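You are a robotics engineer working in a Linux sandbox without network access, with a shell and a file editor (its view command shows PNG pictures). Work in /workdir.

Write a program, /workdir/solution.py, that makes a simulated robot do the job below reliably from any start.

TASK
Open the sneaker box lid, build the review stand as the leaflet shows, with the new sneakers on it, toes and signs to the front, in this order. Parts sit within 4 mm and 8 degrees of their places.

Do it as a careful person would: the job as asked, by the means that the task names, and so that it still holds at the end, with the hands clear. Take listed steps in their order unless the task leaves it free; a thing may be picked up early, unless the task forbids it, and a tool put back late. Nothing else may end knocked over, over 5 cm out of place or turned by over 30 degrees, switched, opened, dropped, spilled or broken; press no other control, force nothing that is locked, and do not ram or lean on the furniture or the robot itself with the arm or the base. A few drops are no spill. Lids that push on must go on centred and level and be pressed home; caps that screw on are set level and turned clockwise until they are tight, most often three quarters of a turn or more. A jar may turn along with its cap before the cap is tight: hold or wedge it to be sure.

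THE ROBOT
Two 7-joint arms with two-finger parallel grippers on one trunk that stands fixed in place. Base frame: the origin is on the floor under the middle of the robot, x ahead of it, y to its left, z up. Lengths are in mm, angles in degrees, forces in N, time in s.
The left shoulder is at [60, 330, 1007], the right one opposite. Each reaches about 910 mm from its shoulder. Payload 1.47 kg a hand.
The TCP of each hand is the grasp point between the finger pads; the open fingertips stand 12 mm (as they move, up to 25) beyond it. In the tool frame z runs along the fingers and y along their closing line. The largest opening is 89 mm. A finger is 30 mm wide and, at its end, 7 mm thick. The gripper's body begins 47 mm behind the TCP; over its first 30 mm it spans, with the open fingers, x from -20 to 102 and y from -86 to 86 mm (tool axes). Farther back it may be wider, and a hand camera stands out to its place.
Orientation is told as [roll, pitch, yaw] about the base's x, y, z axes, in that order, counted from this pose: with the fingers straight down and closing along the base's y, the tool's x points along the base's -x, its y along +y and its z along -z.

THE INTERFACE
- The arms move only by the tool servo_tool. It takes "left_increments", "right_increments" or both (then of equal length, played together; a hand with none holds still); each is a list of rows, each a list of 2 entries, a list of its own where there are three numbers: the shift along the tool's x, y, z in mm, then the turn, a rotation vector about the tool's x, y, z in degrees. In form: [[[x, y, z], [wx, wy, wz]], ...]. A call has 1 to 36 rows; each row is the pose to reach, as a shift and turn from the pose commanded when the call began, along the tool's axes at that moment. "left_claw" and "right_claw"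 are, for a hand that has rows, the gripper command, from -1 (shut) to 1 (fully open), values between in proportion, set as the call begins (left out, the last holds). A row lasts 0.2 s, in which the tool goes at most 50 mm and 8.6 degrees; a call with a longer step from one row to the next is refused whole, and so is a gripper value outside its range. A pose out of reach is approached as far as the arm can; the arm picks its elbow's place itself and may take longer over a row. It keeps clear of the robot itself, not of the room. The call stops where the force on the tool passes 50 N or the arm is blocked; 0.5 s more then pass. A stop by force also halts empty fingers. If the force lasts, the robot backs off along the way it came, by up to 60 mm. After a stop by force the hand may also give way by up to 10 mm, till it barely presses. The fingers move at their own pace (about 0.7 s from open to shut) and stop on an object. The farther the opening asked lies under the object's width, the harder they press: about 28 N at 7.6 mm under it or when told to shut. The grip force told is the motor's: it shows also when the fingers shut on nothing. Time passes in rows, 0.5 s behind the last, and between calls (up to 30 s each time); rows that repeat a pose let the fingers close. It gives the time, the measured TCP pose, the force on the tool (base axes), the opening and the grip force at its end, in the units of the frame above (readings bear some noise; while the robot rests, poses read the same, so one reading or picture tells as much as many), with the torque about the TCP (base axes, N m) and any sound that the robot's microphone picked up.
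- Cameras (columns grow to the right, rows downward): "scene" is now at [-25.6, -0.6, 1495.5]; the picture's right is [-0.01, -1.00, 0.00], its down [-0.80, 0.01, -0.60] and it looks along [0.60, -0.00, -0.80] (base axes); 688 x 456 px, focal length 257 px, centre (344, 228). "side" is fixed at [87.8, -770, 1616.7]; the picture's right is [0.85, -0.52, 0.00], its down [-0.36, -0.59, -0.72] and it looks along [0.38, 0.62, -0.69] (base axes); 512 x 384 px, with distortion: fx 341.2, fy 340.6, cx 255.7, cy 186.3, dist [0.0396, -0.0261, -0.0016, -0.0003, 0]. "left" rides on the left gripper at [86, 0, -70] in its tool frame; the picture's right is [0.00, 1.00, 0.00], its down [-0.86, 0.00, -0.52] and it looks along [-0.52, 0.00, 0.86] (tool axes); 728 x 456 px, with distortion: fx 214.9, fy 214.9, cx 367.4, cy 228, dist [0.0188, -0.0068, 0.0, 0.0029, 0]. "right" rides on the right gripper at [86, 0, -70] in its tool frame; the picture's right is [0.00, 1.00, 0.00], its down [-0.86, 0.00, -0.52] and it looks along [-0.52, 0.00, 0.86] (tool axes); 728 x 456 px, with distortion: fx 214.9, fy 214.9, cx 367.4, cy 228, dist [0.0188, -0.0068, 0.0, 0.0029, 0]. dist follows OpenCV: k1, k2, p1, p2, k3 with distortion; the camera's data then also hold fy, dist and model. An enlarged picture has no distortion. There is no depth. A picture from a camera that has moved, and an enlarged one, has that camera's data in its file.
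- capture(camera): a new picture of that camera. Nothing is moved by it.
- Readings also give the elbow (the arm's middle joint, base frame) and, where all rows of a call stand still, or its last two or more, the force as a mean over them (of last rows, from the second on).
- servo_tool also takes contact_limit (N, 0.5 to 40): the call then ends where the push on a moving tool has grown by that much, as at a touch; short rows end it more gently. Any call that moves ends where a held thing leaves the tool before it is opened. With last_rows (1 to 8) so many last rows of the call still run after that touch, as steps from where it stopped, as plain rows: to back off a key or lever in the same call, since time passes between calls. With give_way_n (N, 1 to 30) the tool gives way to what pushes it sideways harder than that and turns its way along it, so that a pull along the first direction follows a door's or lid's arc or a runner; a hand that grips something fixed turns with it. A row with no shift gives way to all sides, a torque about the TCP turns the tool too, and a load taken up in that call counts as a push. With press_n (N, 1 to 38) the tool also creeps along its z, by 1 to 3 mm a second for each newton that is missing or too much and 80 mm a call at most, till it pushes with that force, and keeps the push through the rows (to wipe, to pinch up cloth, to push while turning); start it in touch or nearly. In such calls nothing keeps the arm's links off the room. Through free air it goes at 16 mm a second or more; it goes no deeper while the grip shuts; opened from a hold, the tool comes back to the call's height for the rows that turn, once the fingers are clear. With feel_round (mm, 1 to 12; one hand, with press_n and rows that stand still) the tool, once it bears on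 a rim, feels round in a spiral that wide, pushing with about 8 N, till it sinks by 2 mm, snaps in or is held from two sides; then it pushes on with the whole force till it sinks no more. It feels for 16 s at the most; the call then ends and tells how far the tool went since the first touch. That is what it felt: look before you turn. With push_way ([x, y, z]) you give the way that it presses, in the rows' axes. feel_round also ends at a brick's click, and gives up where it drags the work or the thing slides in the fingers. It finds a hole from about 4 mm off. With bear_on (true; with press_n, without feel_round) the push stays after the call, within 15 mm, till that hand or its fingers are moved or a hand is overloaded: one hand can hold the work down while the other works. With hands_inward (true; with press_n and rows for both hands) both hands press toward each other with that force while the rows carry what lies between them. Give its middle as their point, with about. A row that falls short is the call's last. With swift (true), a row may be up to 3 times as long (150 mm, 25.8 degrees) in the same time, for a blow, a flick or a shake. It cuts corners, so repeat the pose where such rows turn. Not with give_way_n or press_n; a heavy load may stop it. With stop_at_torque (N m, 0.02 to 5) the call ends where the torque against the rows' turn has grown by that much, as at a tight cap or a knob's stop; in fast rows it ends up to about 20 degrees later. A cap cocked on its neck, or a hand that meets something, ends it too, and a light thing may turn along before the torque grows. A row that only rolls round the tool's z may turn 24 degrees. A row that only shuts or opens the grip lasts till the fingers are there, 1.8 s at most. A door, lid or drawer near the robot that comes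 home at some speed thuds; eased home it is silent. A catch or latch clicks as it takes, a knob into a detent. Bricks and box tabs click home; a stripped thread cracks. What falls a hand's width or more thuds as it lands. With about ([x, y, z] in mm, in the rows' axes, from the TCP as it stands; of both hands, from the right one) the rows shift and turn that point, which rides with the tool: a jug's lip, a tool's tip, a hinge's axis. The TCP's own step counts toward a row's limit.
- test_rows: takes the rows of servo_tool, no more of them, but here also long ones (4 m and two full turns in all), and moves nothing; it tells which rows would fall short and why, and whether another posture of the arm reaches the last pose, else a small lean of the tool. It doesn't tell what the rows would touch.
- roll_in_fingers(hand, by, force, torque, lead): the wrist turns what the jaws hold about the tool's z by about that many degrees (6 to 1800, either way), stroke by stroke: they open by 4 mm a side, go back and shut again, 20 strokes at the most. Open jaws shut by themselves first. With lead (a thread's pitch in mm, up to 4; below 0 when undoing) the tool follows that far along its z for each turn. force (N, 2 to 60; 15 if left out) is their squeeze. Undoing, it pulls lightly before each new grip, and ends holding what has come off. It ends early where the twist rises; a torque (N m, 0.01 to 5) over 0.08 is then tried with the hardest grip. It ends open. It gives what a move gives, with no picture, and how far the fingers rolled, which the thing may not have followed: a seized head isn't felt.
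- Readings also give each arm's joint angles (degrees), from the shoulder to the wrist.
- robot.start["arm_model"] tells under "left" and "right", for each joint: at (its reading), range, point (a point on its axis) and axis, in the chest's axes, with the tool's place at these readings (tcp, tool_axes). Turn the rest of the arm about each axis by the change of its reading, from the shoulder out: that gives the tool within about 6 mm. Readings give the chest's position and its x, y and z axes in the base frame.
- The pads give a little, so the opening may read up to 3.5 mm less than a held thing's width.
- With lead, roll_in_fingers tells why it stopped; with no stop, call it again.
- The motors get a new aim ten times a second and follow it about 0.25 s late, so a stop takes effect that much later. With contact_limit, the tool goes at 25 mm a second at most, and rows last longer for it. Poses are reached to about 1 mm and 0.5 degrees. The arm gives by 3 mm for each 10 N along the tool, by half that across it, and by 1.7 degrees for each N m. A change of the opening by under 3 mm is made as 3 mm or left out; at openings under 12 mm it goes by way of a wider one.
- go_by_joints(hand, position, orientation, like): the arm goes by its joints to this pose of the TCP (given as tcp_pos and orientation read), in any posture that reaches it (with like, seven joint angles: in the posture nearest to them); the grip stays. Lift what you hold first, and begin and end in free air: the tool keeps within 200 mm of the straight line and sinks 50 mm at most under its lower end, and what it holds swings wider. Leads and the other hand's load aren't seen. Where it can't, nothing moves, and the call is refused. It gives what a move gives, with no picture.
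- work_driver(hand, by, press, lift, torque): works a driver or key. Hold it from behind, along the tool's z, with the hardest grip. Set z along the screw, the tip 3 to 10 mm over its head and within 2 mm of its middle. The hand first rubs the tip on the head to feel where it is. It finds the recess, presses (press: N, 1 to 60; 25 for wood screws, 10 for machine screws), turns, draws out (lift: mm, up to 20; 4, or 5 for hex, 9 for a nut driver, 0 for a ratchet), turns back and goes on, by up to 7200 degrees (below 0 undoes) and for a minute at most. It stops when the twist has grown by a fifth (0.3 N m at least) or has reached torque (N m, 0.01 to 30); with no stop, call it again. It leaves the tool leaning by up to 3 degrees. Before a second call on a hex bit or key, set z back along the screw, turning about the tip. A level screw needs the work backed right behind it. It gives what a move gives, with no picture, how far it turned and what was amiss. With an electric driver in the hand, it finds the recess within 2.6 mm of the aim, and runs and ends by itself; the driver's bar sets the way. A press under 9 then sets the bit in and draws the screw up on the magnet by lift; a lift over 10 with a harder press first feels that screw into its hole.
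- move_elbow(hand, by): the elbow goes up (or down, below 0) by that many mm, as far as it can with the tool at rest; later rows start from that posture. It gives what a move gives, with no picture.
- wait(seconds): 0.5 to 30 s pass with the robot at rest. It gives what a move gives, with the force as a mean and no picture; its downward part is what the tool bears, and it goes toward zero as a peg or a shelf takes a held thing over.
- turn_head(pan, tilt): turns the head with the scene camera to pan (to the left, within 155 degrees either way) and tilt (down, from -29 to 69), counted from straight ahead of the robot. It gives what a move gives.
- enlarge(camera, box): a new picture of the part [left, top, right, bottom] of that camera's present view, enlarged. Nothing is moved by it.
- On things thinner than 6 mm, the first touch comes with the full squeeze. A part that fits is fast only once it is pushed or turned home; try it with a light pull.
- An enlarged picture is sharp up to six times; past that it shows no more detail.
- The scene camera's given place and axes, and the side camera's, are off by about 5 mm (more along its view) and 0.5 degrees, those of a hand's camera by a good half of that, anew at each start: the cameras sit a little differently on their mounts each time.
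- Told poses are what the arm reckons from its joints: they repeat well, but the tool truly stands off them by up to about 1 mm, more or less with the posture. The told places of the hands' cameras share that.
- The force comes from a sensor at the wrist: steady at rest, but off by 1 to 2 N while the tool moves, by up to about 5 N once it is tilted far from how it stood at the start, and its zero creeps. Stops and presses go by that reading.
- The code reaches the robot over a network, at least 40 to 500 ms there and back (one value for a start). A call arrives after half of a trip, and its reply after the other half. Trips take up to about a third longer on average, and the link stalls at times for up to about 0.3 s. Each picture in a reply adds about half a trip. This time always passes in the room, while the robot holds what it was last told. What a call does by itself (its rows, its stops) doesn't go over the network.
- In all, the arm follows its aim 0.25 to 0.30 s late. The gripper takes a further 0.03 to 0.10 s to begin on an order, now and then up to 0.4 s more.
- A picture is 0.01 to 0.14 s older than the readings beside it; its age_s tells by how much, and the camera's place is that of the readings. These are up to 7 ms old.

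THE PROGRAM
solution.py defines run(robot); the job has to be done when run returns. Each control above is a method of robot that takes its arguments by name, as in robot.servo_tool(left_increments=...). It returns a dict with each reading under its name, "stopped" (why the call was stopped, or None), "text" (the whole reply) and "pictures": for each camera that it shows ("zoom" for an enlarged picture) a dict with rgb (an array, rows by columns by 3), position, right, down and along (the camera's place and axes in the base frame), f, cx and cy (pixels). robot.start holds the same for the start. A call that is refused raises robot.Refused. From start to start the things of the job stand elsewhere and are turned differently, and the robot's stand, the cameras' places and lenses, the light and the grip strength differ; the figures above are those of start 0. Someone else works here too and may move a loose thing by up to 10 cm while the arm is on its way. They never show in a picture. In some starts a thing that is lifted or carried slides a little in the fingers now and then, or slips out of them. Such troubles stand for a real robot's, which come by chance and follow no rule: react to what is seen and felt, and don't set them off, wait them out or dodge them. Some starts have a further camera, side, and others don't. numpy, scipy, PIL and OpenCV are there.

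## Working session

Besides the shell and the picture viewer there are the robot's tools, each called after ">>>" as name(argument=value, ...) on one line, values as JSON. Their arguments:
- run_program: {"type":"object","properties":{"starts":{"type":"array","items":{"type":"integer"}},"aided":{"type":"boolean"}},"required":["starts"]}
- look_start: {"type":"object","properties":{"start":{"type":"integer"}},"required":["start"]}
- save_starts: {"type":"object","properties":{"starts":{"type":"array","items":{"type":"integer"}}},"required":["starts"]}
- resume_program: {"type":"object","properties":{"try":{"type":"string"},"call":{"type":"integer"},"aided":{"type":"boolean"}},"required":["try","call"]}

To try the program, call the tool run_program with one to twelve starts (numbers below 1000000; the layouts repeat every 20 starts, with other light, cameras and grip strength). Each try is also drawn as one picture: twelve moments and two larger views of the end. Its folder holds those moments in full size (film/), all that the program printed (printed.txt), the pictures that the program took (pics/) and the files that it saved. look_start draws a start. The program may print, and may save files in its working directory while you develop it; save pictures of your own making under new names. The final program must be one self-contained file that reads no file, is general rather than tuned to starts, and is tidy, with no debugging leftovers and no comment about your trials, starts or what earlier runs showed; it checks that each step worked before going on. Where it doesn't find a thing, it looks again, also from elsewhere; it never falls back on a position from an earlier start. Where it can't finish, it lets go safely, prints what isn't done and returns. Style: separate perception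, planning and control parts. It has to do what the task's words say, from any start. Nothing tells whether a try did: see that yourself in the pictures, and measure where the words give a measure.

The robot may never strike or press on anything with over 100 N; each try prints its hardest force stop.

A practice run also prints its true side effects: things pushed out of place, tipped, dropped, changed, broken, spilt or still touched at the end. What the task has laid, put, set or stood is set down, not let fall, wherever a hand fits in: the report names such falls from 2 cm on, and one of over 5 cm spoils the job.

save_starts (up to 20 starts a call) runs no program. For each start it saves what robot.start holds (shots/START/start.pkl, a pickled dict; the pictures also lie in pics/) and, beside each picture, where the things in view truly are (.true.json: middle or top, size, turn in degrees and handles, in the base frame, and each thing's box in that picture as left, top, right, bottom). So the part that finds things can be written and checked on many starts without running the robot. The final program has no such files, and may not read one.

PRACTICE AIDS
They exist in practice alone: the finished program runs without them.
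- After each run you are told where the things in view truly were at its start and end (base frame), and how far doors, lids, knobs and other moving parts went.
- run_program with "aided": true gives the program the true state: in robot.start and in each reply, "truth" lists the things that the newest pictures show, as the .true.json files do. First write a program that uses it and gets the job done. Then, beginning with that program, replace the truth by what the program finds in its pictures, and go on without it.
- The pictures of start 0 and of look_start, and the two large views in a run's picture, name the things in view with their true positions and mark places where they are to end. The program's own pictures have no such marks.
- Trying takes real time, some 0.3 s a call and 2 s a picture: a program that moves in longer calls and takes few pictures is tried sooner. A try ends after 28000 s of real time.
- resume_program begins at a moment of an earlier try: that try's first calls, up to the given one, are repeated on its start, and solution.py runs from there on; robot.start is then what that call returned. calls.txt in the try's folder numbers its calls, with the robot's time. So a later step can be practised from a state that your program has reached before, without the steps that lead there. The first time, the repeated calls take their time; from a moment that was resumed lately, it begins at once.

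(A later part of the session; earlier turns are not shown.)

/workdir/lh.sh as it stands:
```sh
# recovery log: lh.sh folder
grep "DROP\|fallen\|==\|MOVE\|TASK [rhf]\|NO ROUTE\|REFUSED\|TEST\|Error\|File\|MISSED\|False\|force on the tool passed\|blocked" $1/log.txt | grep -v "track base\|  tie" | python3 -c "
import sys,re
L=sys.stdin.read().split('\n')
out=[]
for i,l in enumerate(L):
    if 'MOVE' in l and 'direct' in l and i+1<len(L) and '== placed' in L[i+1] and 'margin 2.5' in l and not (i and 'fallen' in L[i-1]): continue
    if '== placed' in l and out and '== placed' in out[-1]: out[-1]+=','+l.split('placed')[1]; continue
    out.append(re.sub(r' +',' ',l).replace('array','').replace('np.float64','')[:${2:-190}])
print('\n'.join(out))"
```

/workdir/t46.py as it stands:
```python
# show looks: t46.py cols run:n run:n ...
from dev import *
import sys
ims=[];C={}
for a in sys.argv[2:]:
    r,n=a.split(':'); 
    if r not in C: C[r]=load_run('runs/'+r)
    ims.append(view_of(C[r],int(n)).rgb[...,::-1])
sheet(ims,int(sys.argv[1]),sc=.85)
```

>>> run_program(starts=[100,102,108,111], aided=true)

```text
start 100: the program ran to its end; ended at 1102 s after 471 calls; force stops 0; side effects: none; picture: runs/030_start100/film.png
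truly, at the start (base frame, mm): sneaker box lid middle [545.0, 221.0, 831.0], turned to -0.0 degrees (shut 0.0, open 165.0); stand base middle [504.0, -48.0, 728.0], turned -98.0 degrees; short stand post middle [763.0, -313.0, 735.0], turned -116.0 degrees; short stand post middle [732.0, -486.0, 735.0], turned 91.0 degrees; heel rest middle [521.0, -251.0, 735.0], turned 96.0 degrees; toe rest middle [440.0, -290.0, 732.0], turned -90.0 degrees; long stand post middle [663.0, -340.0, 761.0], turned -90.0 degrees; long stand post middle [663.0, -390.0, 761.0], turned -90.0 degrees; heel rest middle [748.0, -393.0, 729.0], turned -73.0 degrees; toe rest middle [421.0, -512.0, 732.0], turned -116.0 degrees; sign mast middle [663.0, -490.0, 811.0], turned -90.0 degrees; title sign middle [601.0, -325.0, 749.0], turned -90.0 degrees; score plate middle [597.0, -485.0, 738.0], turned -90.0 degrees
truly, at the end (base frame, mm): sneaker box lid middle [546.0, 461.0, 872.0], turned to 165.0 degrees (shut 0.0, open 165.0); stand base middle [504.0, -48.0, 728.0], turned -98.0 degrees; short stand post middle [610.0, 1.0, 747.0], turned 172.0 degrees; short stand post middle [479.0, 18.0, 747.0], turned 82.0 degrees; heel rest middle [596.0, -123.0, 816.0], turned -98.0 degrees; toe rest middle [441.0, -198.0, 737.0], turned -5.0 degrees; right trail sneaker middle [545.0, 287.0, 763.0], turned 180.0 degrees; long stand post middle [462.0, -105.0, 767.0], turned 82.0 degrees; long stand post middle [593.0, -123.0, 767.0], turned -98.0 degrees; heel rest middle [613.0, 0.0, 776.0], turned -98.0 degrees; toe rest middle [458.0, -237.0, 732.0], turned 15.0 degrees; left trail sneaker middle [545.0, 185.0, 763.0], turned 180.0 degrees; sign mast middle [663.0, -490.0, 811.0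], turned -90.0 degrees; title sign middle [599.0, -325.0, 749.0], turned -82.0 degrees; score plate middle [397.0, -34.0, 744.0], turned -97.0 degrees; sneaker box middle [545.0, 236.0, 775.0], turned -90.0 degrees
truly, parts that move: sneaker box lid turns from 0 (shut) to 165 (open) degrees: -0 at the start, -0 to 165 on the way, 165 at the end; left long carton flap turns from 0 (shut) to 160 (open) degrees: 0 at the start, 0 to 0 on the way, 0 at the end; right long carton flap turns from 0 (shut) to 160 (open) degrees: 0 at the start, 0 to 0 on the way, 0 at the end; front short carton flap turns from 0 (shut) to 160 (open) degrees: -0 at the start, -0 to -0 on the way, -0 at the end
trying to place the rear long post: the long post slipped out
trying to place the rear long post: the long post slipped out
trying to place the front long post: the fingers shut to 0 mm instead of 16
trying to place the right toe rest: the toe rest slipped out
trying to place the right toe rest: the toe rest slipped out
given up: a toe rest is not to be seen
not done: the right toe rest, the left toe rest, the right sneaker, the left sneaker, the mast, the title sign
clock 1101.5 calls 471 looks 137 cpu 517

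start 102: the program ran to its end; ended at 999 s after 444 calls; force stops 0; side effects: none; picture: runs/030_start102/film.png
truly, at the start (base frame, mm): sneaker box lid middle [495.0, 221.0, 831.0], turned to -0.0 degrees (shut 0.0, open 165.0); stand base middle [495.0, -60.0, 728.0], turned -90.0 degrees; short stand post middle [615.0, -231.0, 741.0], turned 179.0 degrees; short stand post middle [517.0, -549.0, 741.0], turned -26.0 degrees; heel rest middle [480.0, -285.0, 735.0], turned -90.0 degrees; toe rest middle [390.0, -290.0, 732.0], turned -90.0 degrees; long stand post middle [613.0, -340.0, 761.0], turned -90.0 degrees; long stand post middle [613.0, -390.0, 761.0], turned -90.0 degrees; heel rest middle [692.0, -411.0, 729.0], turned -76.0 degrees; toe rest middle [419.0, -512.0, 732.0], turned -31.0 degrees; sign mast middle [613.0, -490.0, 811.0], turned -90.0 degrees; title sign middle [551.0, -325.0, 749.0], turned -90.0 degrees; score plate middle [547.0, -485.0, 738.0], turned -90.0 degrees
truly, at the end (base frame, mm): sneaker box lid middle [497.0, 463.0, 872.0], turned to 165.0 degrees (shut 0.0, open 165.0); stand base middle [495.0, -60.0, 728.0], turned -90.0 degrees; short stand post middle [593.0, 2.0, 747.0], turned -180.0 degrees; short stand post middle [461.0, 2.0, 747.0], turned -90.0 degrees; heel rest middle [476.0, -283.0, 735.0], turned -96.0 degrees; toe rest middle [390.0, -290.0, 732.0], turned -90.0 degrees; right trail sneaker middle [495.0, 289.0, 763.0], turned 180.0 degrees; long stand post middle [593.0, -122.0, 767.0], turned -90.0 degrees; long stand post middle [566.0, -329.0, 751.0], turned 174.0 degrees; heel rest middle [692.0, -411.0, 729.0], turned -76.0 degrees; toe rest middle [419.0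, -512.0, 732.0], turned -31.0 degrees; left trail sneaker middle [495.0, 187.0, 763.0], turned 180.0 degrees; sign mast middle [613.0, -490.0, 811.0], turned -90.0 degrees; title sign middle [519.0, -325.0, 746.0], turned -96.0 degrees; score plate middle [387.0, -60.0, 744.0], turned -90.0 degrees; sneaker box middle [495.0, 238.0, 775.0], turned -90.0 degrees
truly, parts that move: sneaker box lid turns from 0 (shut) to 165 (open) degrees: -0 at the start, -0 to 165 on the way, 165 at the end; left long carton flap turns from 0 (shut) to 160 (open) degrees: 0 at the start, 0 to 0 on the way, 0 at the end
trying to place the rear long post: the long post slipped out
trying to place the rear long post: the long post slipped out
trying to place the rear long post: the long post is not seen where it was
trying to place the rear long post: the fingers met something on their way
trying to place the front long post: the long post is not seen where it was
trying to place the front long post: the long post is not seen where it was
trying to place the front long post: the long post is not seen where it was
trying to place the front long post: the long post is not seen where it was
trying to place the front long post: the long post is not seen where it was
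trying to place the front long post: the fingers shut to 0 mm instead of 16
trying to place the front long post: the long post is not seen where it was
trying to place the front long post: the fingers shut to 0 mm instead of 16
trying to place the front long post: no grasp fits
given up: could not find the long post
not done: the front long post, the right heel rest, the left heel rest, the right toe rest, the left toe rest, the right sneaker, the left sneaker, the mast, the title sign
clock 998.8 calls 444 looks 169 cpu 407

start 108: the program ran to its end; ended at 1350 s after 718 calls; force stops 0; side effects: none; picture: runs/030_start108/film.png
truly, at the start (base frame, mm): sneaker box lid middle [545.0, 271.0, 831.0], turned to -0.0 degrees (shut 0.0, open 165.0); stand base middle [545.0, -10.0, 728.0], turned -90.0 degrees; short stand post middle [612.0, -186.0, 741.0], turned -16.0 degrees; short stand post middle [510.0, -560.0, 735.0], turned 77.0 degrees; heel rest middle [530.0, -235.0, 735.0], turned -90.0 degrees; toe rest middle [403.0, -208.0, 732.0], turned -118.0 degrees; long stand post middle [663.0, -290.0, 761.0], turned -90.0 degrees; long stand post middle [663.0, -340.0, 761.0], turned -90.0 degrees; heel rest middle [419.0, -365.0, 735.0], turned 60.0 degrees; toe rest middle [646.0, -583.0, 726.0], turned 176.0 degrees; sign mast middle [663.0, -440.0, 811.0], turned -90.0 degrees; title sign middle [601.0, -275.0, 749.0], turned -90.0 degrees; score plate middle [597.0, -435.0, 738.0], turned -90.0 degrees
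truly, at the end (base frame, mm): sneaker box lid middle [546.0, 511.0, 872.0], turned to 165.0 degrees (shut 0.0, open 165.0); stand base middle [545.0, -10.0, 728.0], turned -90.0 degrees; short stand post middle [511.0, 52.0, 747.0], turned 90.0 degrees; short stand post middle [643.0, 52.0, 747.0], turned -90.0 degrees; heel rest middle [647.0, 52.0, 776.0], turned -90.0 degrees; toe rest middle [511.0, 52.0, 773.0], turned 90.0 degrees; right trail sneaker middle [544.0, 51.0, 826.0], turned -180.0 degrees; long stand post middle [511.0, -72.0, 767.0], turned -90.0 degrees; long stand post middle [643.0, -72.0, 767.0], turned -90.0 degrees; heel rest middle [647.0, -72.0, 816.0], turned -90.0 degrees; toe rest middle [511.0, -72.0, 813.0], turned 90.0 degrees; left trail sneaker middle [544.0, -73.0, 866.0], turned 180.0 degrees; sign mast middle [653.0, -10.0, 817.0], turned -90.0 degrees; title sign middle [653.0, -10.0, 930.0], turned -90.0 degrees; score plate middle [437.0, -10.0, 744.0], turned -90.0 degrees; sneaker box middle [545.0, 286.0, 775.0], turned -90.0 degrees
truly, parts that move: sneaker box lid turns from 0 (shut) to 165 (open) degrees: -0 at the start, -0 to 165 on the way, 165 at the end
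trying to place the score plate: the score plate slipped out
trying to place the score plate: the fingers shut to 0 mm instead of 70
trying to place the score plate: the fingers shut to 0 mm instead of 70
trying to place the score plate: no grasp fits
trying to place the score plate: the fingers shut to 0 mm instead of 70
trying to place the score plate: the fingers shut to 0 mm instead of 70
trying to place the score plate: no grasp fits
trying to place the score plate: the fingers shut to 0 mm instead of 70
trying to place the rear long post: the long post slipped out
trying to place the front long post: the long post slipped out
trying to place the right heel rest: the heel rest slipped out
trying to place the right toe rest: the toe rest slipped out
done: the box is open and the stand is built
clock 1349.8 calls 718 looks 181 cpu 335

start 111: the program ran to its end; ended at 1347 s after 547 calls; force stops 0; side effects: none; picture: runs/030_start111/film.png
truly, at the start (base frame, mm): sneaker box lid middle [495.0, 371.0, 831.0], turned to -0.0 degrees (shut 0.0, open 165.0); stand base middle [495.0, 90.0, 728.0], turned -90.0 degrees; short stand post middle [529.0, -76.0, 741.0], turned 66.0 degrees; short stand post middle [432.0, -258.0, 741.0], turned -27.0 degrees; heel rest middle [726.0, -172.0, 729.0], turned 109.0 degrees; toe rest middle [462.0, -140.0, 732.0], turned 178.0 degrees; long stand post middle [613.0, -190.0, 761.0], turned -90.0 degrees; long stand post middle [613.0, -240.0, 761.0], turned -90.0 degrees; heel rest middle [496.0, -444.0, 729.0], turned -11.0 degrees; toe rest middle [358.0, -268.0, 732.0], turned -69.0 degrees; sign mast middle [613.0, -340.0, 811.0], turned -90.0 degrees; title sign middle [551.0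, -175.0, 749.0], turned -90.0 degrees; score plate middle [547.0, -335.0, 738.0], turned -90.0 degrees
truly, at the end (base frame, mm): sneaker box lid middle [511.0, 684.0, 855.0], turned to 165.0 degrees (shut 0.0, open 165.0); stand base middle [495.0, 90.0, 728.0], turned -90.0 degrees; short stand post middle [593.0, 152.0, 747.0], turned 0.0 degrees; short stand post middle [461.0, 152.0, 747.0], turned -89.0 degrees; heel rest middle [597.0, 28.0, 816.0], turned -90.0 degrees; toe rest middle [461.0, 28.0, 813.0], turned -90.0 degrees; right trail sneaker middle [489.0, 143.0, 826.0], turned -180.0 degrees; long stand post middle [461.0, 28.0, 767.0], turned -90.0 degrees; long stand post middle [593.0, 28.0, 767.0], turned -90.0 degrees; heel rest middle [596.0, 151.0, 776.0], turned -90.0 degrees; toe rest middle [461.0, 152.0, 773.0], turned -89.0 degrees; left trail sneaker middle [517.0, 277.0, 751.0], turned 169.0 degrees; sign mast middle [613.0, -340.0, 811.0], turned -90.0 degrees; title sign middle [551.0, -175.0, 749.0], turned -90.0 degrees; score plate middle [387.0, 90.0, 744.0], turned -90.0 degrees; sneaker box middle [500.0, 451.0, 781.0], turned -93.0 degrees
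truly, parts that move: sneaker box lid turns from 0 (shut) to 165 (open) degrees: -0 at the start, -0 to 165 on the way, 165 at the end
trying to place the score plate: the score plate slipped out
trying to place the left toe rest: the toe rest slipped out
trying to place the left sneaker: the left sneaker slipped out
given up: a left sneaker is not to be seen
not done: the left sneaker, the mast, the title sign
clock 1347.2 calls 547 looks 162 cpu 734
```

```bash
cd /workdir; sh lh.sh runs/030_start100; echo; sh lh.sh runs/030_start102 | head -60
```

```text
 185 #91 == placed score plate, rear short post, front short post
 273 #140 MOVE ('long post', 'right', 0, 'direct', 'tilt 0>0 w16 at [ 662. -339.4 761. ] margin 2.5')
 290 #150 DROP long post [ 650.5 -304.9 855.4] 2 7
 292 #151 == trying to place the rear long post: the long post slipped out
 292 #151 TASK free
 295 #153 TASK find_lost
 302 #160 fallen long post [156, 159, 160] [0.46, 0.46, 0.44, 0.44, 0.43] (([ 773.7, -303.9, 757.4]), [0.74, 0.58, 0.34], 'ERR[122.7 1.1 -21.6] yaw34 tilt 70.1/0')
 302 #162 TASK review
 327 #170 MOVE ('long post', 'right', 0, 'direct', 'tilt 0>0 w16 at [ 662. -389.5 761. ] margin 2.5')
 346 #180 DROP long post [ 632.9 -276.1 885.2] 5 10
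 348 #181 == trying to place the rear long post: the long post slipped out
 348 #181 TASK free
 351 #183 TASK find_lost
 372 #201 fallen long post [196, 200, 201] [0.74, 0.6, 0.52, 0.51, 0.5] (([ 632. , -276.5, 761. ]), [-0.0, -0.0, 1.0], 'ERR[-1. -0.5 0. ] yaw-1 tilt 0.0/0')
 372 #201 TASK review
 431 #232 == placed rear long post
 431 #232 MOVE ('long post', 'right', 46, 'direct', 'tilt 36>60 w16 at [ 773.2 -303.5 757.4] margin 2.5')
 445 #241 == trying to place the front long post: the fingers shut to 0 mm instead of 16
 445 #241 TASK find_lost
 455 #250 fallen long post [245, 249, 250] [0.62, 0.5, 0.46, 0.44, 0.44] (([ 630.3, -244.4, 724.8]), [0.99, -0.17, 0.0], 'ERR[-2.7 0.6 0.8] yaw-0 tilt 89.9/90')
 455 #252 MOVE ('long post', 'right', 71, 'HANDOVER at [518.1 65.7 918.9] w16', 'tilt 18>61 w16 at [ 630.4 -244.1 724.8] margin -2.0')
 494 #260 TASK hand_over
 540 #287 == placed front long post, right heel rest, left heel rest
 615 #334 MOVE ('toe rest', 'right', 5, 'direct', 'tilt 0>0 w42 at [ 420.2 -511.9 732.5] margin 2.5')
 639 #346 DROP toe rest [ 454.4 -197.9 899.9] 19 32
 640 #347 == trying to place the right toe rest: the toe rest slipped out
 640 #347 TASK free
 643 #349 TASK find_lost
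 663 #364 fallen toe rest [360, 363, 364] [0.75, 0.73, 0.43, 0.41, 0.39] (([ 438.7, -292. , 732.8]), [0.02, -0.01, 1.0], 'ERR[-1.3 0. 0.8] yaw0 tilt 1.2/0')
 663 #364 TASK review
 686 #371 MOVE ('toe rest', 'right', 8, 'direct', 'tilt 0>0 w42 at [ 438.1 -289.9 732.5] margin 2.5')
 707 #382 DROP toe rest [ 459.6 -131.1 899.9] 15 28
 708 #383 == trying to place the right toe rest: the toe rest slipped out
 708 #383 TASK free
 711 #385 TASK find_lost
 730 #399 fallen toe rest [395, 398, 399] [0.73, 0.66, 0.49, 0.39, 0.37] (([ 457.4, -236.8, 731.3]), [-0.0, 0.0, 1.0], 'ERR[-0.6 0.2 -0.7] yaw-0 tilt 0.2/0')
 746 #403 fallen toe rest [398, 402, 403] [0.72, 0.69, 0.51, 0.45, 0.39] (([ 457.3, -236.8, 731.1]), [-0.01, -0.0, 1.0], 'ERR[-0.7 0.2 -0.9] yaw-0 tilt 0.4/0')
 761 #407 fallen toe rest [402, 406, 407] [0.71, 0.63, 0.58, 0.38, 0.3] (([ 457.5, -236.7, 731.2]), [0.01, 0.0, 1.0], 'ERR[-0.5 0.3 -0.8] yaw-0 tilt 0.8/0')
 781 #415 fallen toe rest [410, 414, 415] [0.59, 0.55, 0.36, 0.33, 0.3] (([ 438.6, -197.6, 736.4]), [0.99, -0.04, 0.17], 'ERR[-2.4 0.4 -0.6] yaw13 tilt 80.5/82')
 807 #420 fallen toe rest [414, 419, 420] [0.55, 0.53, 0.4, 0.34, 0.33] (([ 457.8, -236. , 731.8]), [-0.12, 0.01, 0.99], 'ERR[-0.2 1. -0.2] yaw-1 tilt 6.9/0')
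 842 #425 fallen toe rest [419, 424, 425] [0.61, 0.54, 0.48, 0.37, 0.27] (([ 456.8, -236.3, 731.9]), [0.1, 0.01, 0.99], 'ERR[-1.2 0.7 -0.1] yaw-0 tilt 6.0/0')
 882 #434 fallen toe rest [429, 433, 434] [0.64, 0.5, 0.41, 0.39, 0.36] (([ 457.9, -237.6, 729.6]), [0.05, -0.03, 1.0], 'ERR[-0.1 -0.6 -2.4] yaw-1 tilt 3.3/0')
 915 #438 fallen toe rest [433, 437, 438] [0.65, 0.51, 0.41, 0.38, 0.26] (([ 457.8, -237.5, 729. ]), [0.01, -0.03, 1.0], 'ERR[-0.2 -0.5 -3. ] yaw-1 tilt 2.1/0')
 950 #442 fallen toe rest [437, 441, 442] [0.68, 0.49, 0.43, 0.35, 0.24] (([ 458.9, -237. , 730.8]), [-0.06, -0.01, 1.0], 'ERR[ 0.9 -0. -1.2] yaw-0 tilt 3.3/0')
 996 #454 fallen toe rest [449, 453, 454] [0.34, 0.34, 0.33, 0.32, 0.31] (([716.5, 162.6, 828.9]), [0.45, -0.88, 0.14], 'ERR[275.5 360.6 91.9] yaw-82 tilt 81.9/82')
 1030 #459 fallen toe rest [453, 458, 459] [0.4, 0.34, 0.32, 0.31, 0.27] (([761.8, 136.3, 819.1]), [-0.71, 0.05, -0.71], 'ERR[320.8 334.3 82.1] yaw-86 tilt 134.9/82')
 1065 #465 fallen toe rest [458, 464, 465] [0.43, 0.4, 0.34, 0.33, 0.31] (([760.6, 30.4, 818.7]), [-0.78, 0.03, -0.63], 'ERR[319.6 228.4 81.7] yaw-86 tilt 129.0/82')
 1065 #469 == given up: a toe rest is not to be seen
 1102 #471 == not done: the right toe rest, the left toe rest, the right sneaker, the left sneaker, the mast, the title sign


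 185 #86 == placed score plate, rear short post, front short post
 266 #133 MOVE ('long post', 'right', 0, 'direct', 'tilt 0>0 w16 at [ 613.9 -389.5 761. ] margin 2.5')
 287 #143 DROP long post [ 608.1 -312.8 914.9] 4 11
 288 #144 == trying to place the rear long post: the long post slipped out
 288 #144 TASK free
 291 #146 TASK find_lost
 300 #154 fallen long post [150, 153, 154] [0.45, 0.45, 0.43, 0.43, 0.43] (([ 741.3, -290.6, 735.3]), [-0.58, -0.8, 0.15], 'ERR[128.3 49.4 -25.7] yaw-2 tilt 81.2/0')
 300 #156 TASK review
 328 #165 MOVE ('long post', 'right', 0, 'direct', 'tilt 0>0 w16 at [ 613.8 -339.4 761. ] margin 2.5')
 348 #176 DROP long post [ 607.7 -267.2 854.2] 3 7
 350 #177 == trying to place the rear long post: the long post slipped out
 350 #177 TASK free
 353 #179 TASK find_lost
 376 #197 fallen long post [192, 196, 197] [0.78, 0.39, 0.38, 0.38, 0.38] (([ 577.3, -212.7, 724. ]), [-0.0, -1.0, -0.0], 'ERR[0.3 0.3 0. ] yaw3 tilt 90.0/90')
 376 #197 TASK review
 394 #205 MOVE ('long post', 'right', 60, 'direct', 'tilt 39>60 w16 at [ 741.6 -288.5 735.3] margin 2.5')
 402 #209 track long post [209] False 0.39 n127 [0. 0.] ERR[164.6 -75.5 11.3] yaw38 tilt 81.2/90
 402 #209 == trying to place the rear long post: the long post is not seen where it was
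 402 #209 TASK find_lost
 414 #216 fallen long post [212, 215, 216] [0.51, 0.48, 0.47, 0.44, 0.44] (([ 748.6, -289.1, 730.4]), [0.96, 0.29, 0.03], 'ERR[171.6 -76.1 6.4] yaw-45 tilt 88.6/90')
 414 #218 MOVE ('long post', 'right', 44, 'direct', 'tilt 35>60 w16 at [ 748.8 -288.3 730.4] margin 2.5')
 440 #224 servo_tool stopped in row 7 (right hand): the arm was blocked (forearm on something outside); the commanded pose is now t 
 442 #226 == trying to place the rear long post: the fingers met something on their way
 442 #226 TASK find_lost
 451 #233 fallen long post [229, 232, 233] [0.52, 0.48, 0.47, 0.44, 0.44] (([ 748.5, -289.7, 730.6]), [-0.96, -0.29, 0.02], 'ERR[171.5 -76.7 6.6] yaw42 tilt 89.0/90')
 451 #235 MOVE ('long post', 'right', 53, 'direct', 'tilt 45>45 w16 at [ 577.3 -212.7 724. ] margin 2.5')
 504 #258 == placed rear long post
 504 #258 MOVE ('long post', 'right', 61, 'direct', 'tilt 35>60 w16 at [ 748.1 -289.2 730.6] margin 2.5')
 514 #262 track long post [262] False 0.38 n124 [0. 0.] ERR[182.1 39.8 -20.4] yaw10 tilt 89.0/78
 514 #262 == trying to place the front long post: the long post is not seen where it was
 514 #262 TASK find_lost
 526 #269 fallen long post [265, 268, 269] [0.54, 0.47, 0.46, 0.45, 0.43] (([ 748.1, -289.2, 731. ]), [0.31, -0.95, -0.0], 'ERR[182.1 39.8 -20. ] yaw6 tilt 90.2/78')
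 526 #271 MOVE ('long post', 'right', 64, 'direct', 'tilt 23>75 w16 at [ 747.9 -289.7 731. ] margin 2.5')
 544 #274 track long post [274] False 0.47 n120 [0. 0.] ERR[181.9 39.3 -20. ] yaw6 tilt 90.2/78
 544 #274 == trying to place the front long post: the long post is not seen where it was
 544 #274 TASK find_lost
 558 #283 fallen long post [278, 282, 283] [0.52, 0.46, 0.44, 0.44, 0.43] (([ 747.5, -289.4, 732.5]), [0.27, 0.96, 0.08], 'ERR[181.5 39.6 -18.5] yaw5 tilt 85.6/78')
 558 #285 MOVE ('long post', 'right', 45, 'direct', 'tilt 43>45 w16 at [ 747.8 -288.8 732.5] margin 2.5')
 579 #289 MOVE ('long post', 'right', 41, 'direct', 'tilt 30>60 w16 at [ 747.8 -281.9 732.5] margin 2.5')
 588 #292 track long post [292] False 0.40 n126 [0. 0.] ERR[181.8 47.1 -18.5] yaw10 tilt 85.6/78
 588 #292 == trying to place the front long post: the long post is not seen where it was
 588 #292 TASK find_lost
 601 #300 fallen long post [296, 299, 300] [0.51, 0.44, 0.43, 0.43, 0.42] (([ 748.5, -290.1, 730.6]), [-0.3, -0.95, -0.07], 'ERR[182.5 38.9 -20.4] yaw9 tilt 94.2/78')
 601 #302 MOVE ('long post', 'right', 21, 'HANDOVER at [440.7 80.3 876.1] w16', 'tilt 26>47 w16 at [ 748.6 -289.3 730.6] margin 2.5')
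 628 #305 track long post [305] False 0.46 n124 [0. 0.] ERR[182.6 39.7 -20.4] yaw8 tilt 94.2/78
 628 #305 == trying to place the front long post: the long post is not seen where it was
 628 #305 TASK find_lost
 640 #312 fallen long post [308, 311, 312] [0.5, 0.5, 0.47, 0.43, 0.42] (([ 747.5, -289.5, 731.5]), [-0.3, -0.95, 0.03], 'ERR[181.5 39.5 -19.5] yaw5 tilt 88.3/78')
 640 #314 MOVE ('long post', 'right', 23, 'HANDOVER at [476. 66.4 935.5] w16', 'tilt 18>52 w16 at [ 747.9 -289.3 731.5] margin 2.5')
 668 #318 track long post [318] False 0.45 n124 [0. 0.] ERR[181.9 39.7 -19.5] yaw6 tilt 88.3/78
 668 #318 == trying to place the front long post: the long post is not seen where it was
 668 #318 TASK find_lost
 679 #325 fallen long post [321, 324, 325] [0.52, 0.47, 0.45, 0.44, 0.44] (([ 749.3, -290.9, 730.3]), [-0.98, 0.2, 0.01], 'ERR[183.3 38.1 -20.7] yaw4 tilt 89.7/78')
 679 #327 MOVE ('long post', 'right', 24, 'HANDOVER at [481.2 -3.2 919.7] w16', 'tilt 18>68 w16 at [ 749.9 -290.3 730.3] margin 2.5')
 721 #336 == trying to place the front long post: the fingers shut to 0 mm instead of 16
 721 #336 TASK find_lost
 729 #343 fallen long post [339, 342, 343] [0.5, 0.45, 0.44, 0.44, 0.41] (([ 748.6, -288.6, 731.7]), [-0.97, 0.25, 0.06], 'ERR[182.6 40.4 -19.3] yaw-5 tilt 86.6/78')
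 729 #345 MOVE ('long post', 'right', 32, 'HANDOVER at [469.5 -7.4 908.1] w16', 'tilt 30>76 w16 at [ 749.9 -289.3 731.7] margin 2.5')
 763 #349 track long post [349] False 0.43 n97 [0. 0.] ERR[183.9 39.7 -19.3] yaw-7 tilt 86.6/78
 763 #349 == trying to place the front long post: the long post is not seen where it was
```

```bash
cd /workdir && python3 t46.py 3 030_start102:150 030_start102:153 030_start102:154 030_start100:395 030_start100:398 030_start100:399; grep -A12 "DROP long post \[ 608" runs/030_start102/log.txt | cut -c1-200
```

```text
  287 #143 DROP long post [ 608.1 -312.8  914.9] 4 11
  288 #144 == trying to place the rear long post: the long post slipped out
  288 #144 TASK free
  291 #146 TASK find_lost
  300 #154   fits long post [150, 153, 154] [0.42, 0.39, 0.38, 0.36, 0.35] [ 655.2 -442.1  718. ]
  300 #154   fallen long post [150, 153, 154] [0.45, 0.45, 0.43, 0.43, 0.43] (array([ 741.3, -290.6,  735.3]), [-0.58, -0.8, 0.15], 'ERR[128.3  49.4 -25.7] yaw-2 tilt 81.2/0')
  300 #156   add long post [ 747.1 -244.3  728.4] 179 ERR[128.6  51.5 -25.7] yaw-1 tilt 81.2/0
  300 #156 TASK review
  328 #165   track base [160, 164] True 0.81 n798 [0.5 0.1] ERR[ 1.1  1.2 -0. ] yaw0 tilt 0.0/0
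  328 #165   seated score plate [160, 164, 165] True 0.61/0.61 n250 [-0.   0.2 -0. ] [-0.   0.  -0.2] ERR[ 1.   1.1 -0. ] yaw-0 tilt 0.0/0 [0.18, -0.06, 0.0, 0.0]
  328 #165   seated rear short post [160, 164, 165] True 0.69/0.69 n249 [ 0.1 -0.2  0. ] [ 0.  -0.  -0.3] ERR[0.9 1.3 0. ] yaw-0 tilt 0.0/0 
  328 #165   seated front short post [160, 164, 165] True 0.62/0.62 n211 [-0.2  0.1  0. ] [-0.  -0.1 -0.2] ERR[0.6 1.2 0. ] yaw-0 tilt 0.1/0 
  328 #165 MOVE ('long post', 'right', 0, 'direct', 'tilt 0>0 w16 at [ 613.8 -339.4  761. ] margin 2.5')
```

View /workdir/pics/m1.png

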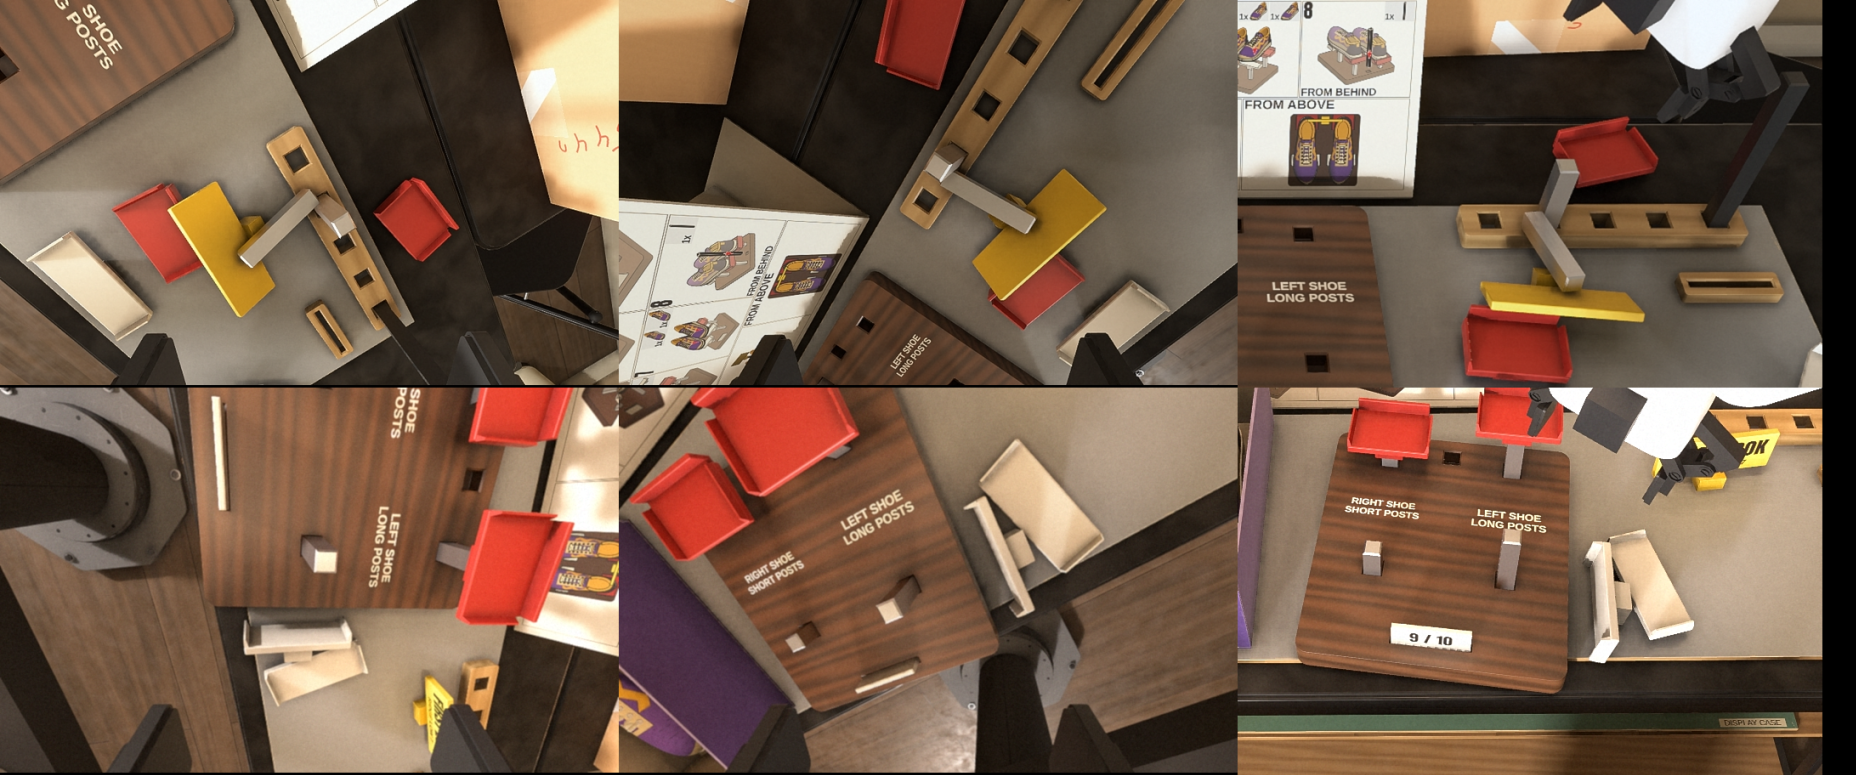

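```bash
cd /workdir && ls && wc -l src/*.py
```

```text
b.sh
b2.sh
b3.sh
b4.sh
dev.py
dev028.py
e1.py
e2.py
e3.py
e4.py
ed.py
exp
lg.sh
lh.sh
meas.py
mont.py
o1.txt
o2.txt
pics
runs
shots
show_truth.py
solution.py
src
src_028
start0
t1.py
t10.py
t10b.py
t11.py
t11_028.py
t12.py
t13.py
t14.py
t15.py
t16.py
t17.py
t18.py
t19.py
t2.py
t20.py
t21.py
t22.py
t23.py
t24.py
t25.py
t26.py
t27.py
t28.py
t29.py
t3.py
t30.py
t31.py
t32.py
t33.py
t34.py
t35.py
t36.py
t37.py
t4.py
t40.py
t41.py
t42.py
t43.py
t44.py
t45.py
t46.py
t47.py
t48.py
t49.py
t5.py
t50.py
t51.py
t52.py
t53.py
t54.py
t5_028.py
t6.py
t7.py
t8.py
t9.py
v1.py
   254 src/a_geometry.py
   316 src/b_models.py
   219 src/c_vision.py
   413 src/d_search.py
    32 src/e_eyes.py
   451 src/f_planning.py
   240 src/g_control.py
   494 src/h_job.py
  2419 total
```

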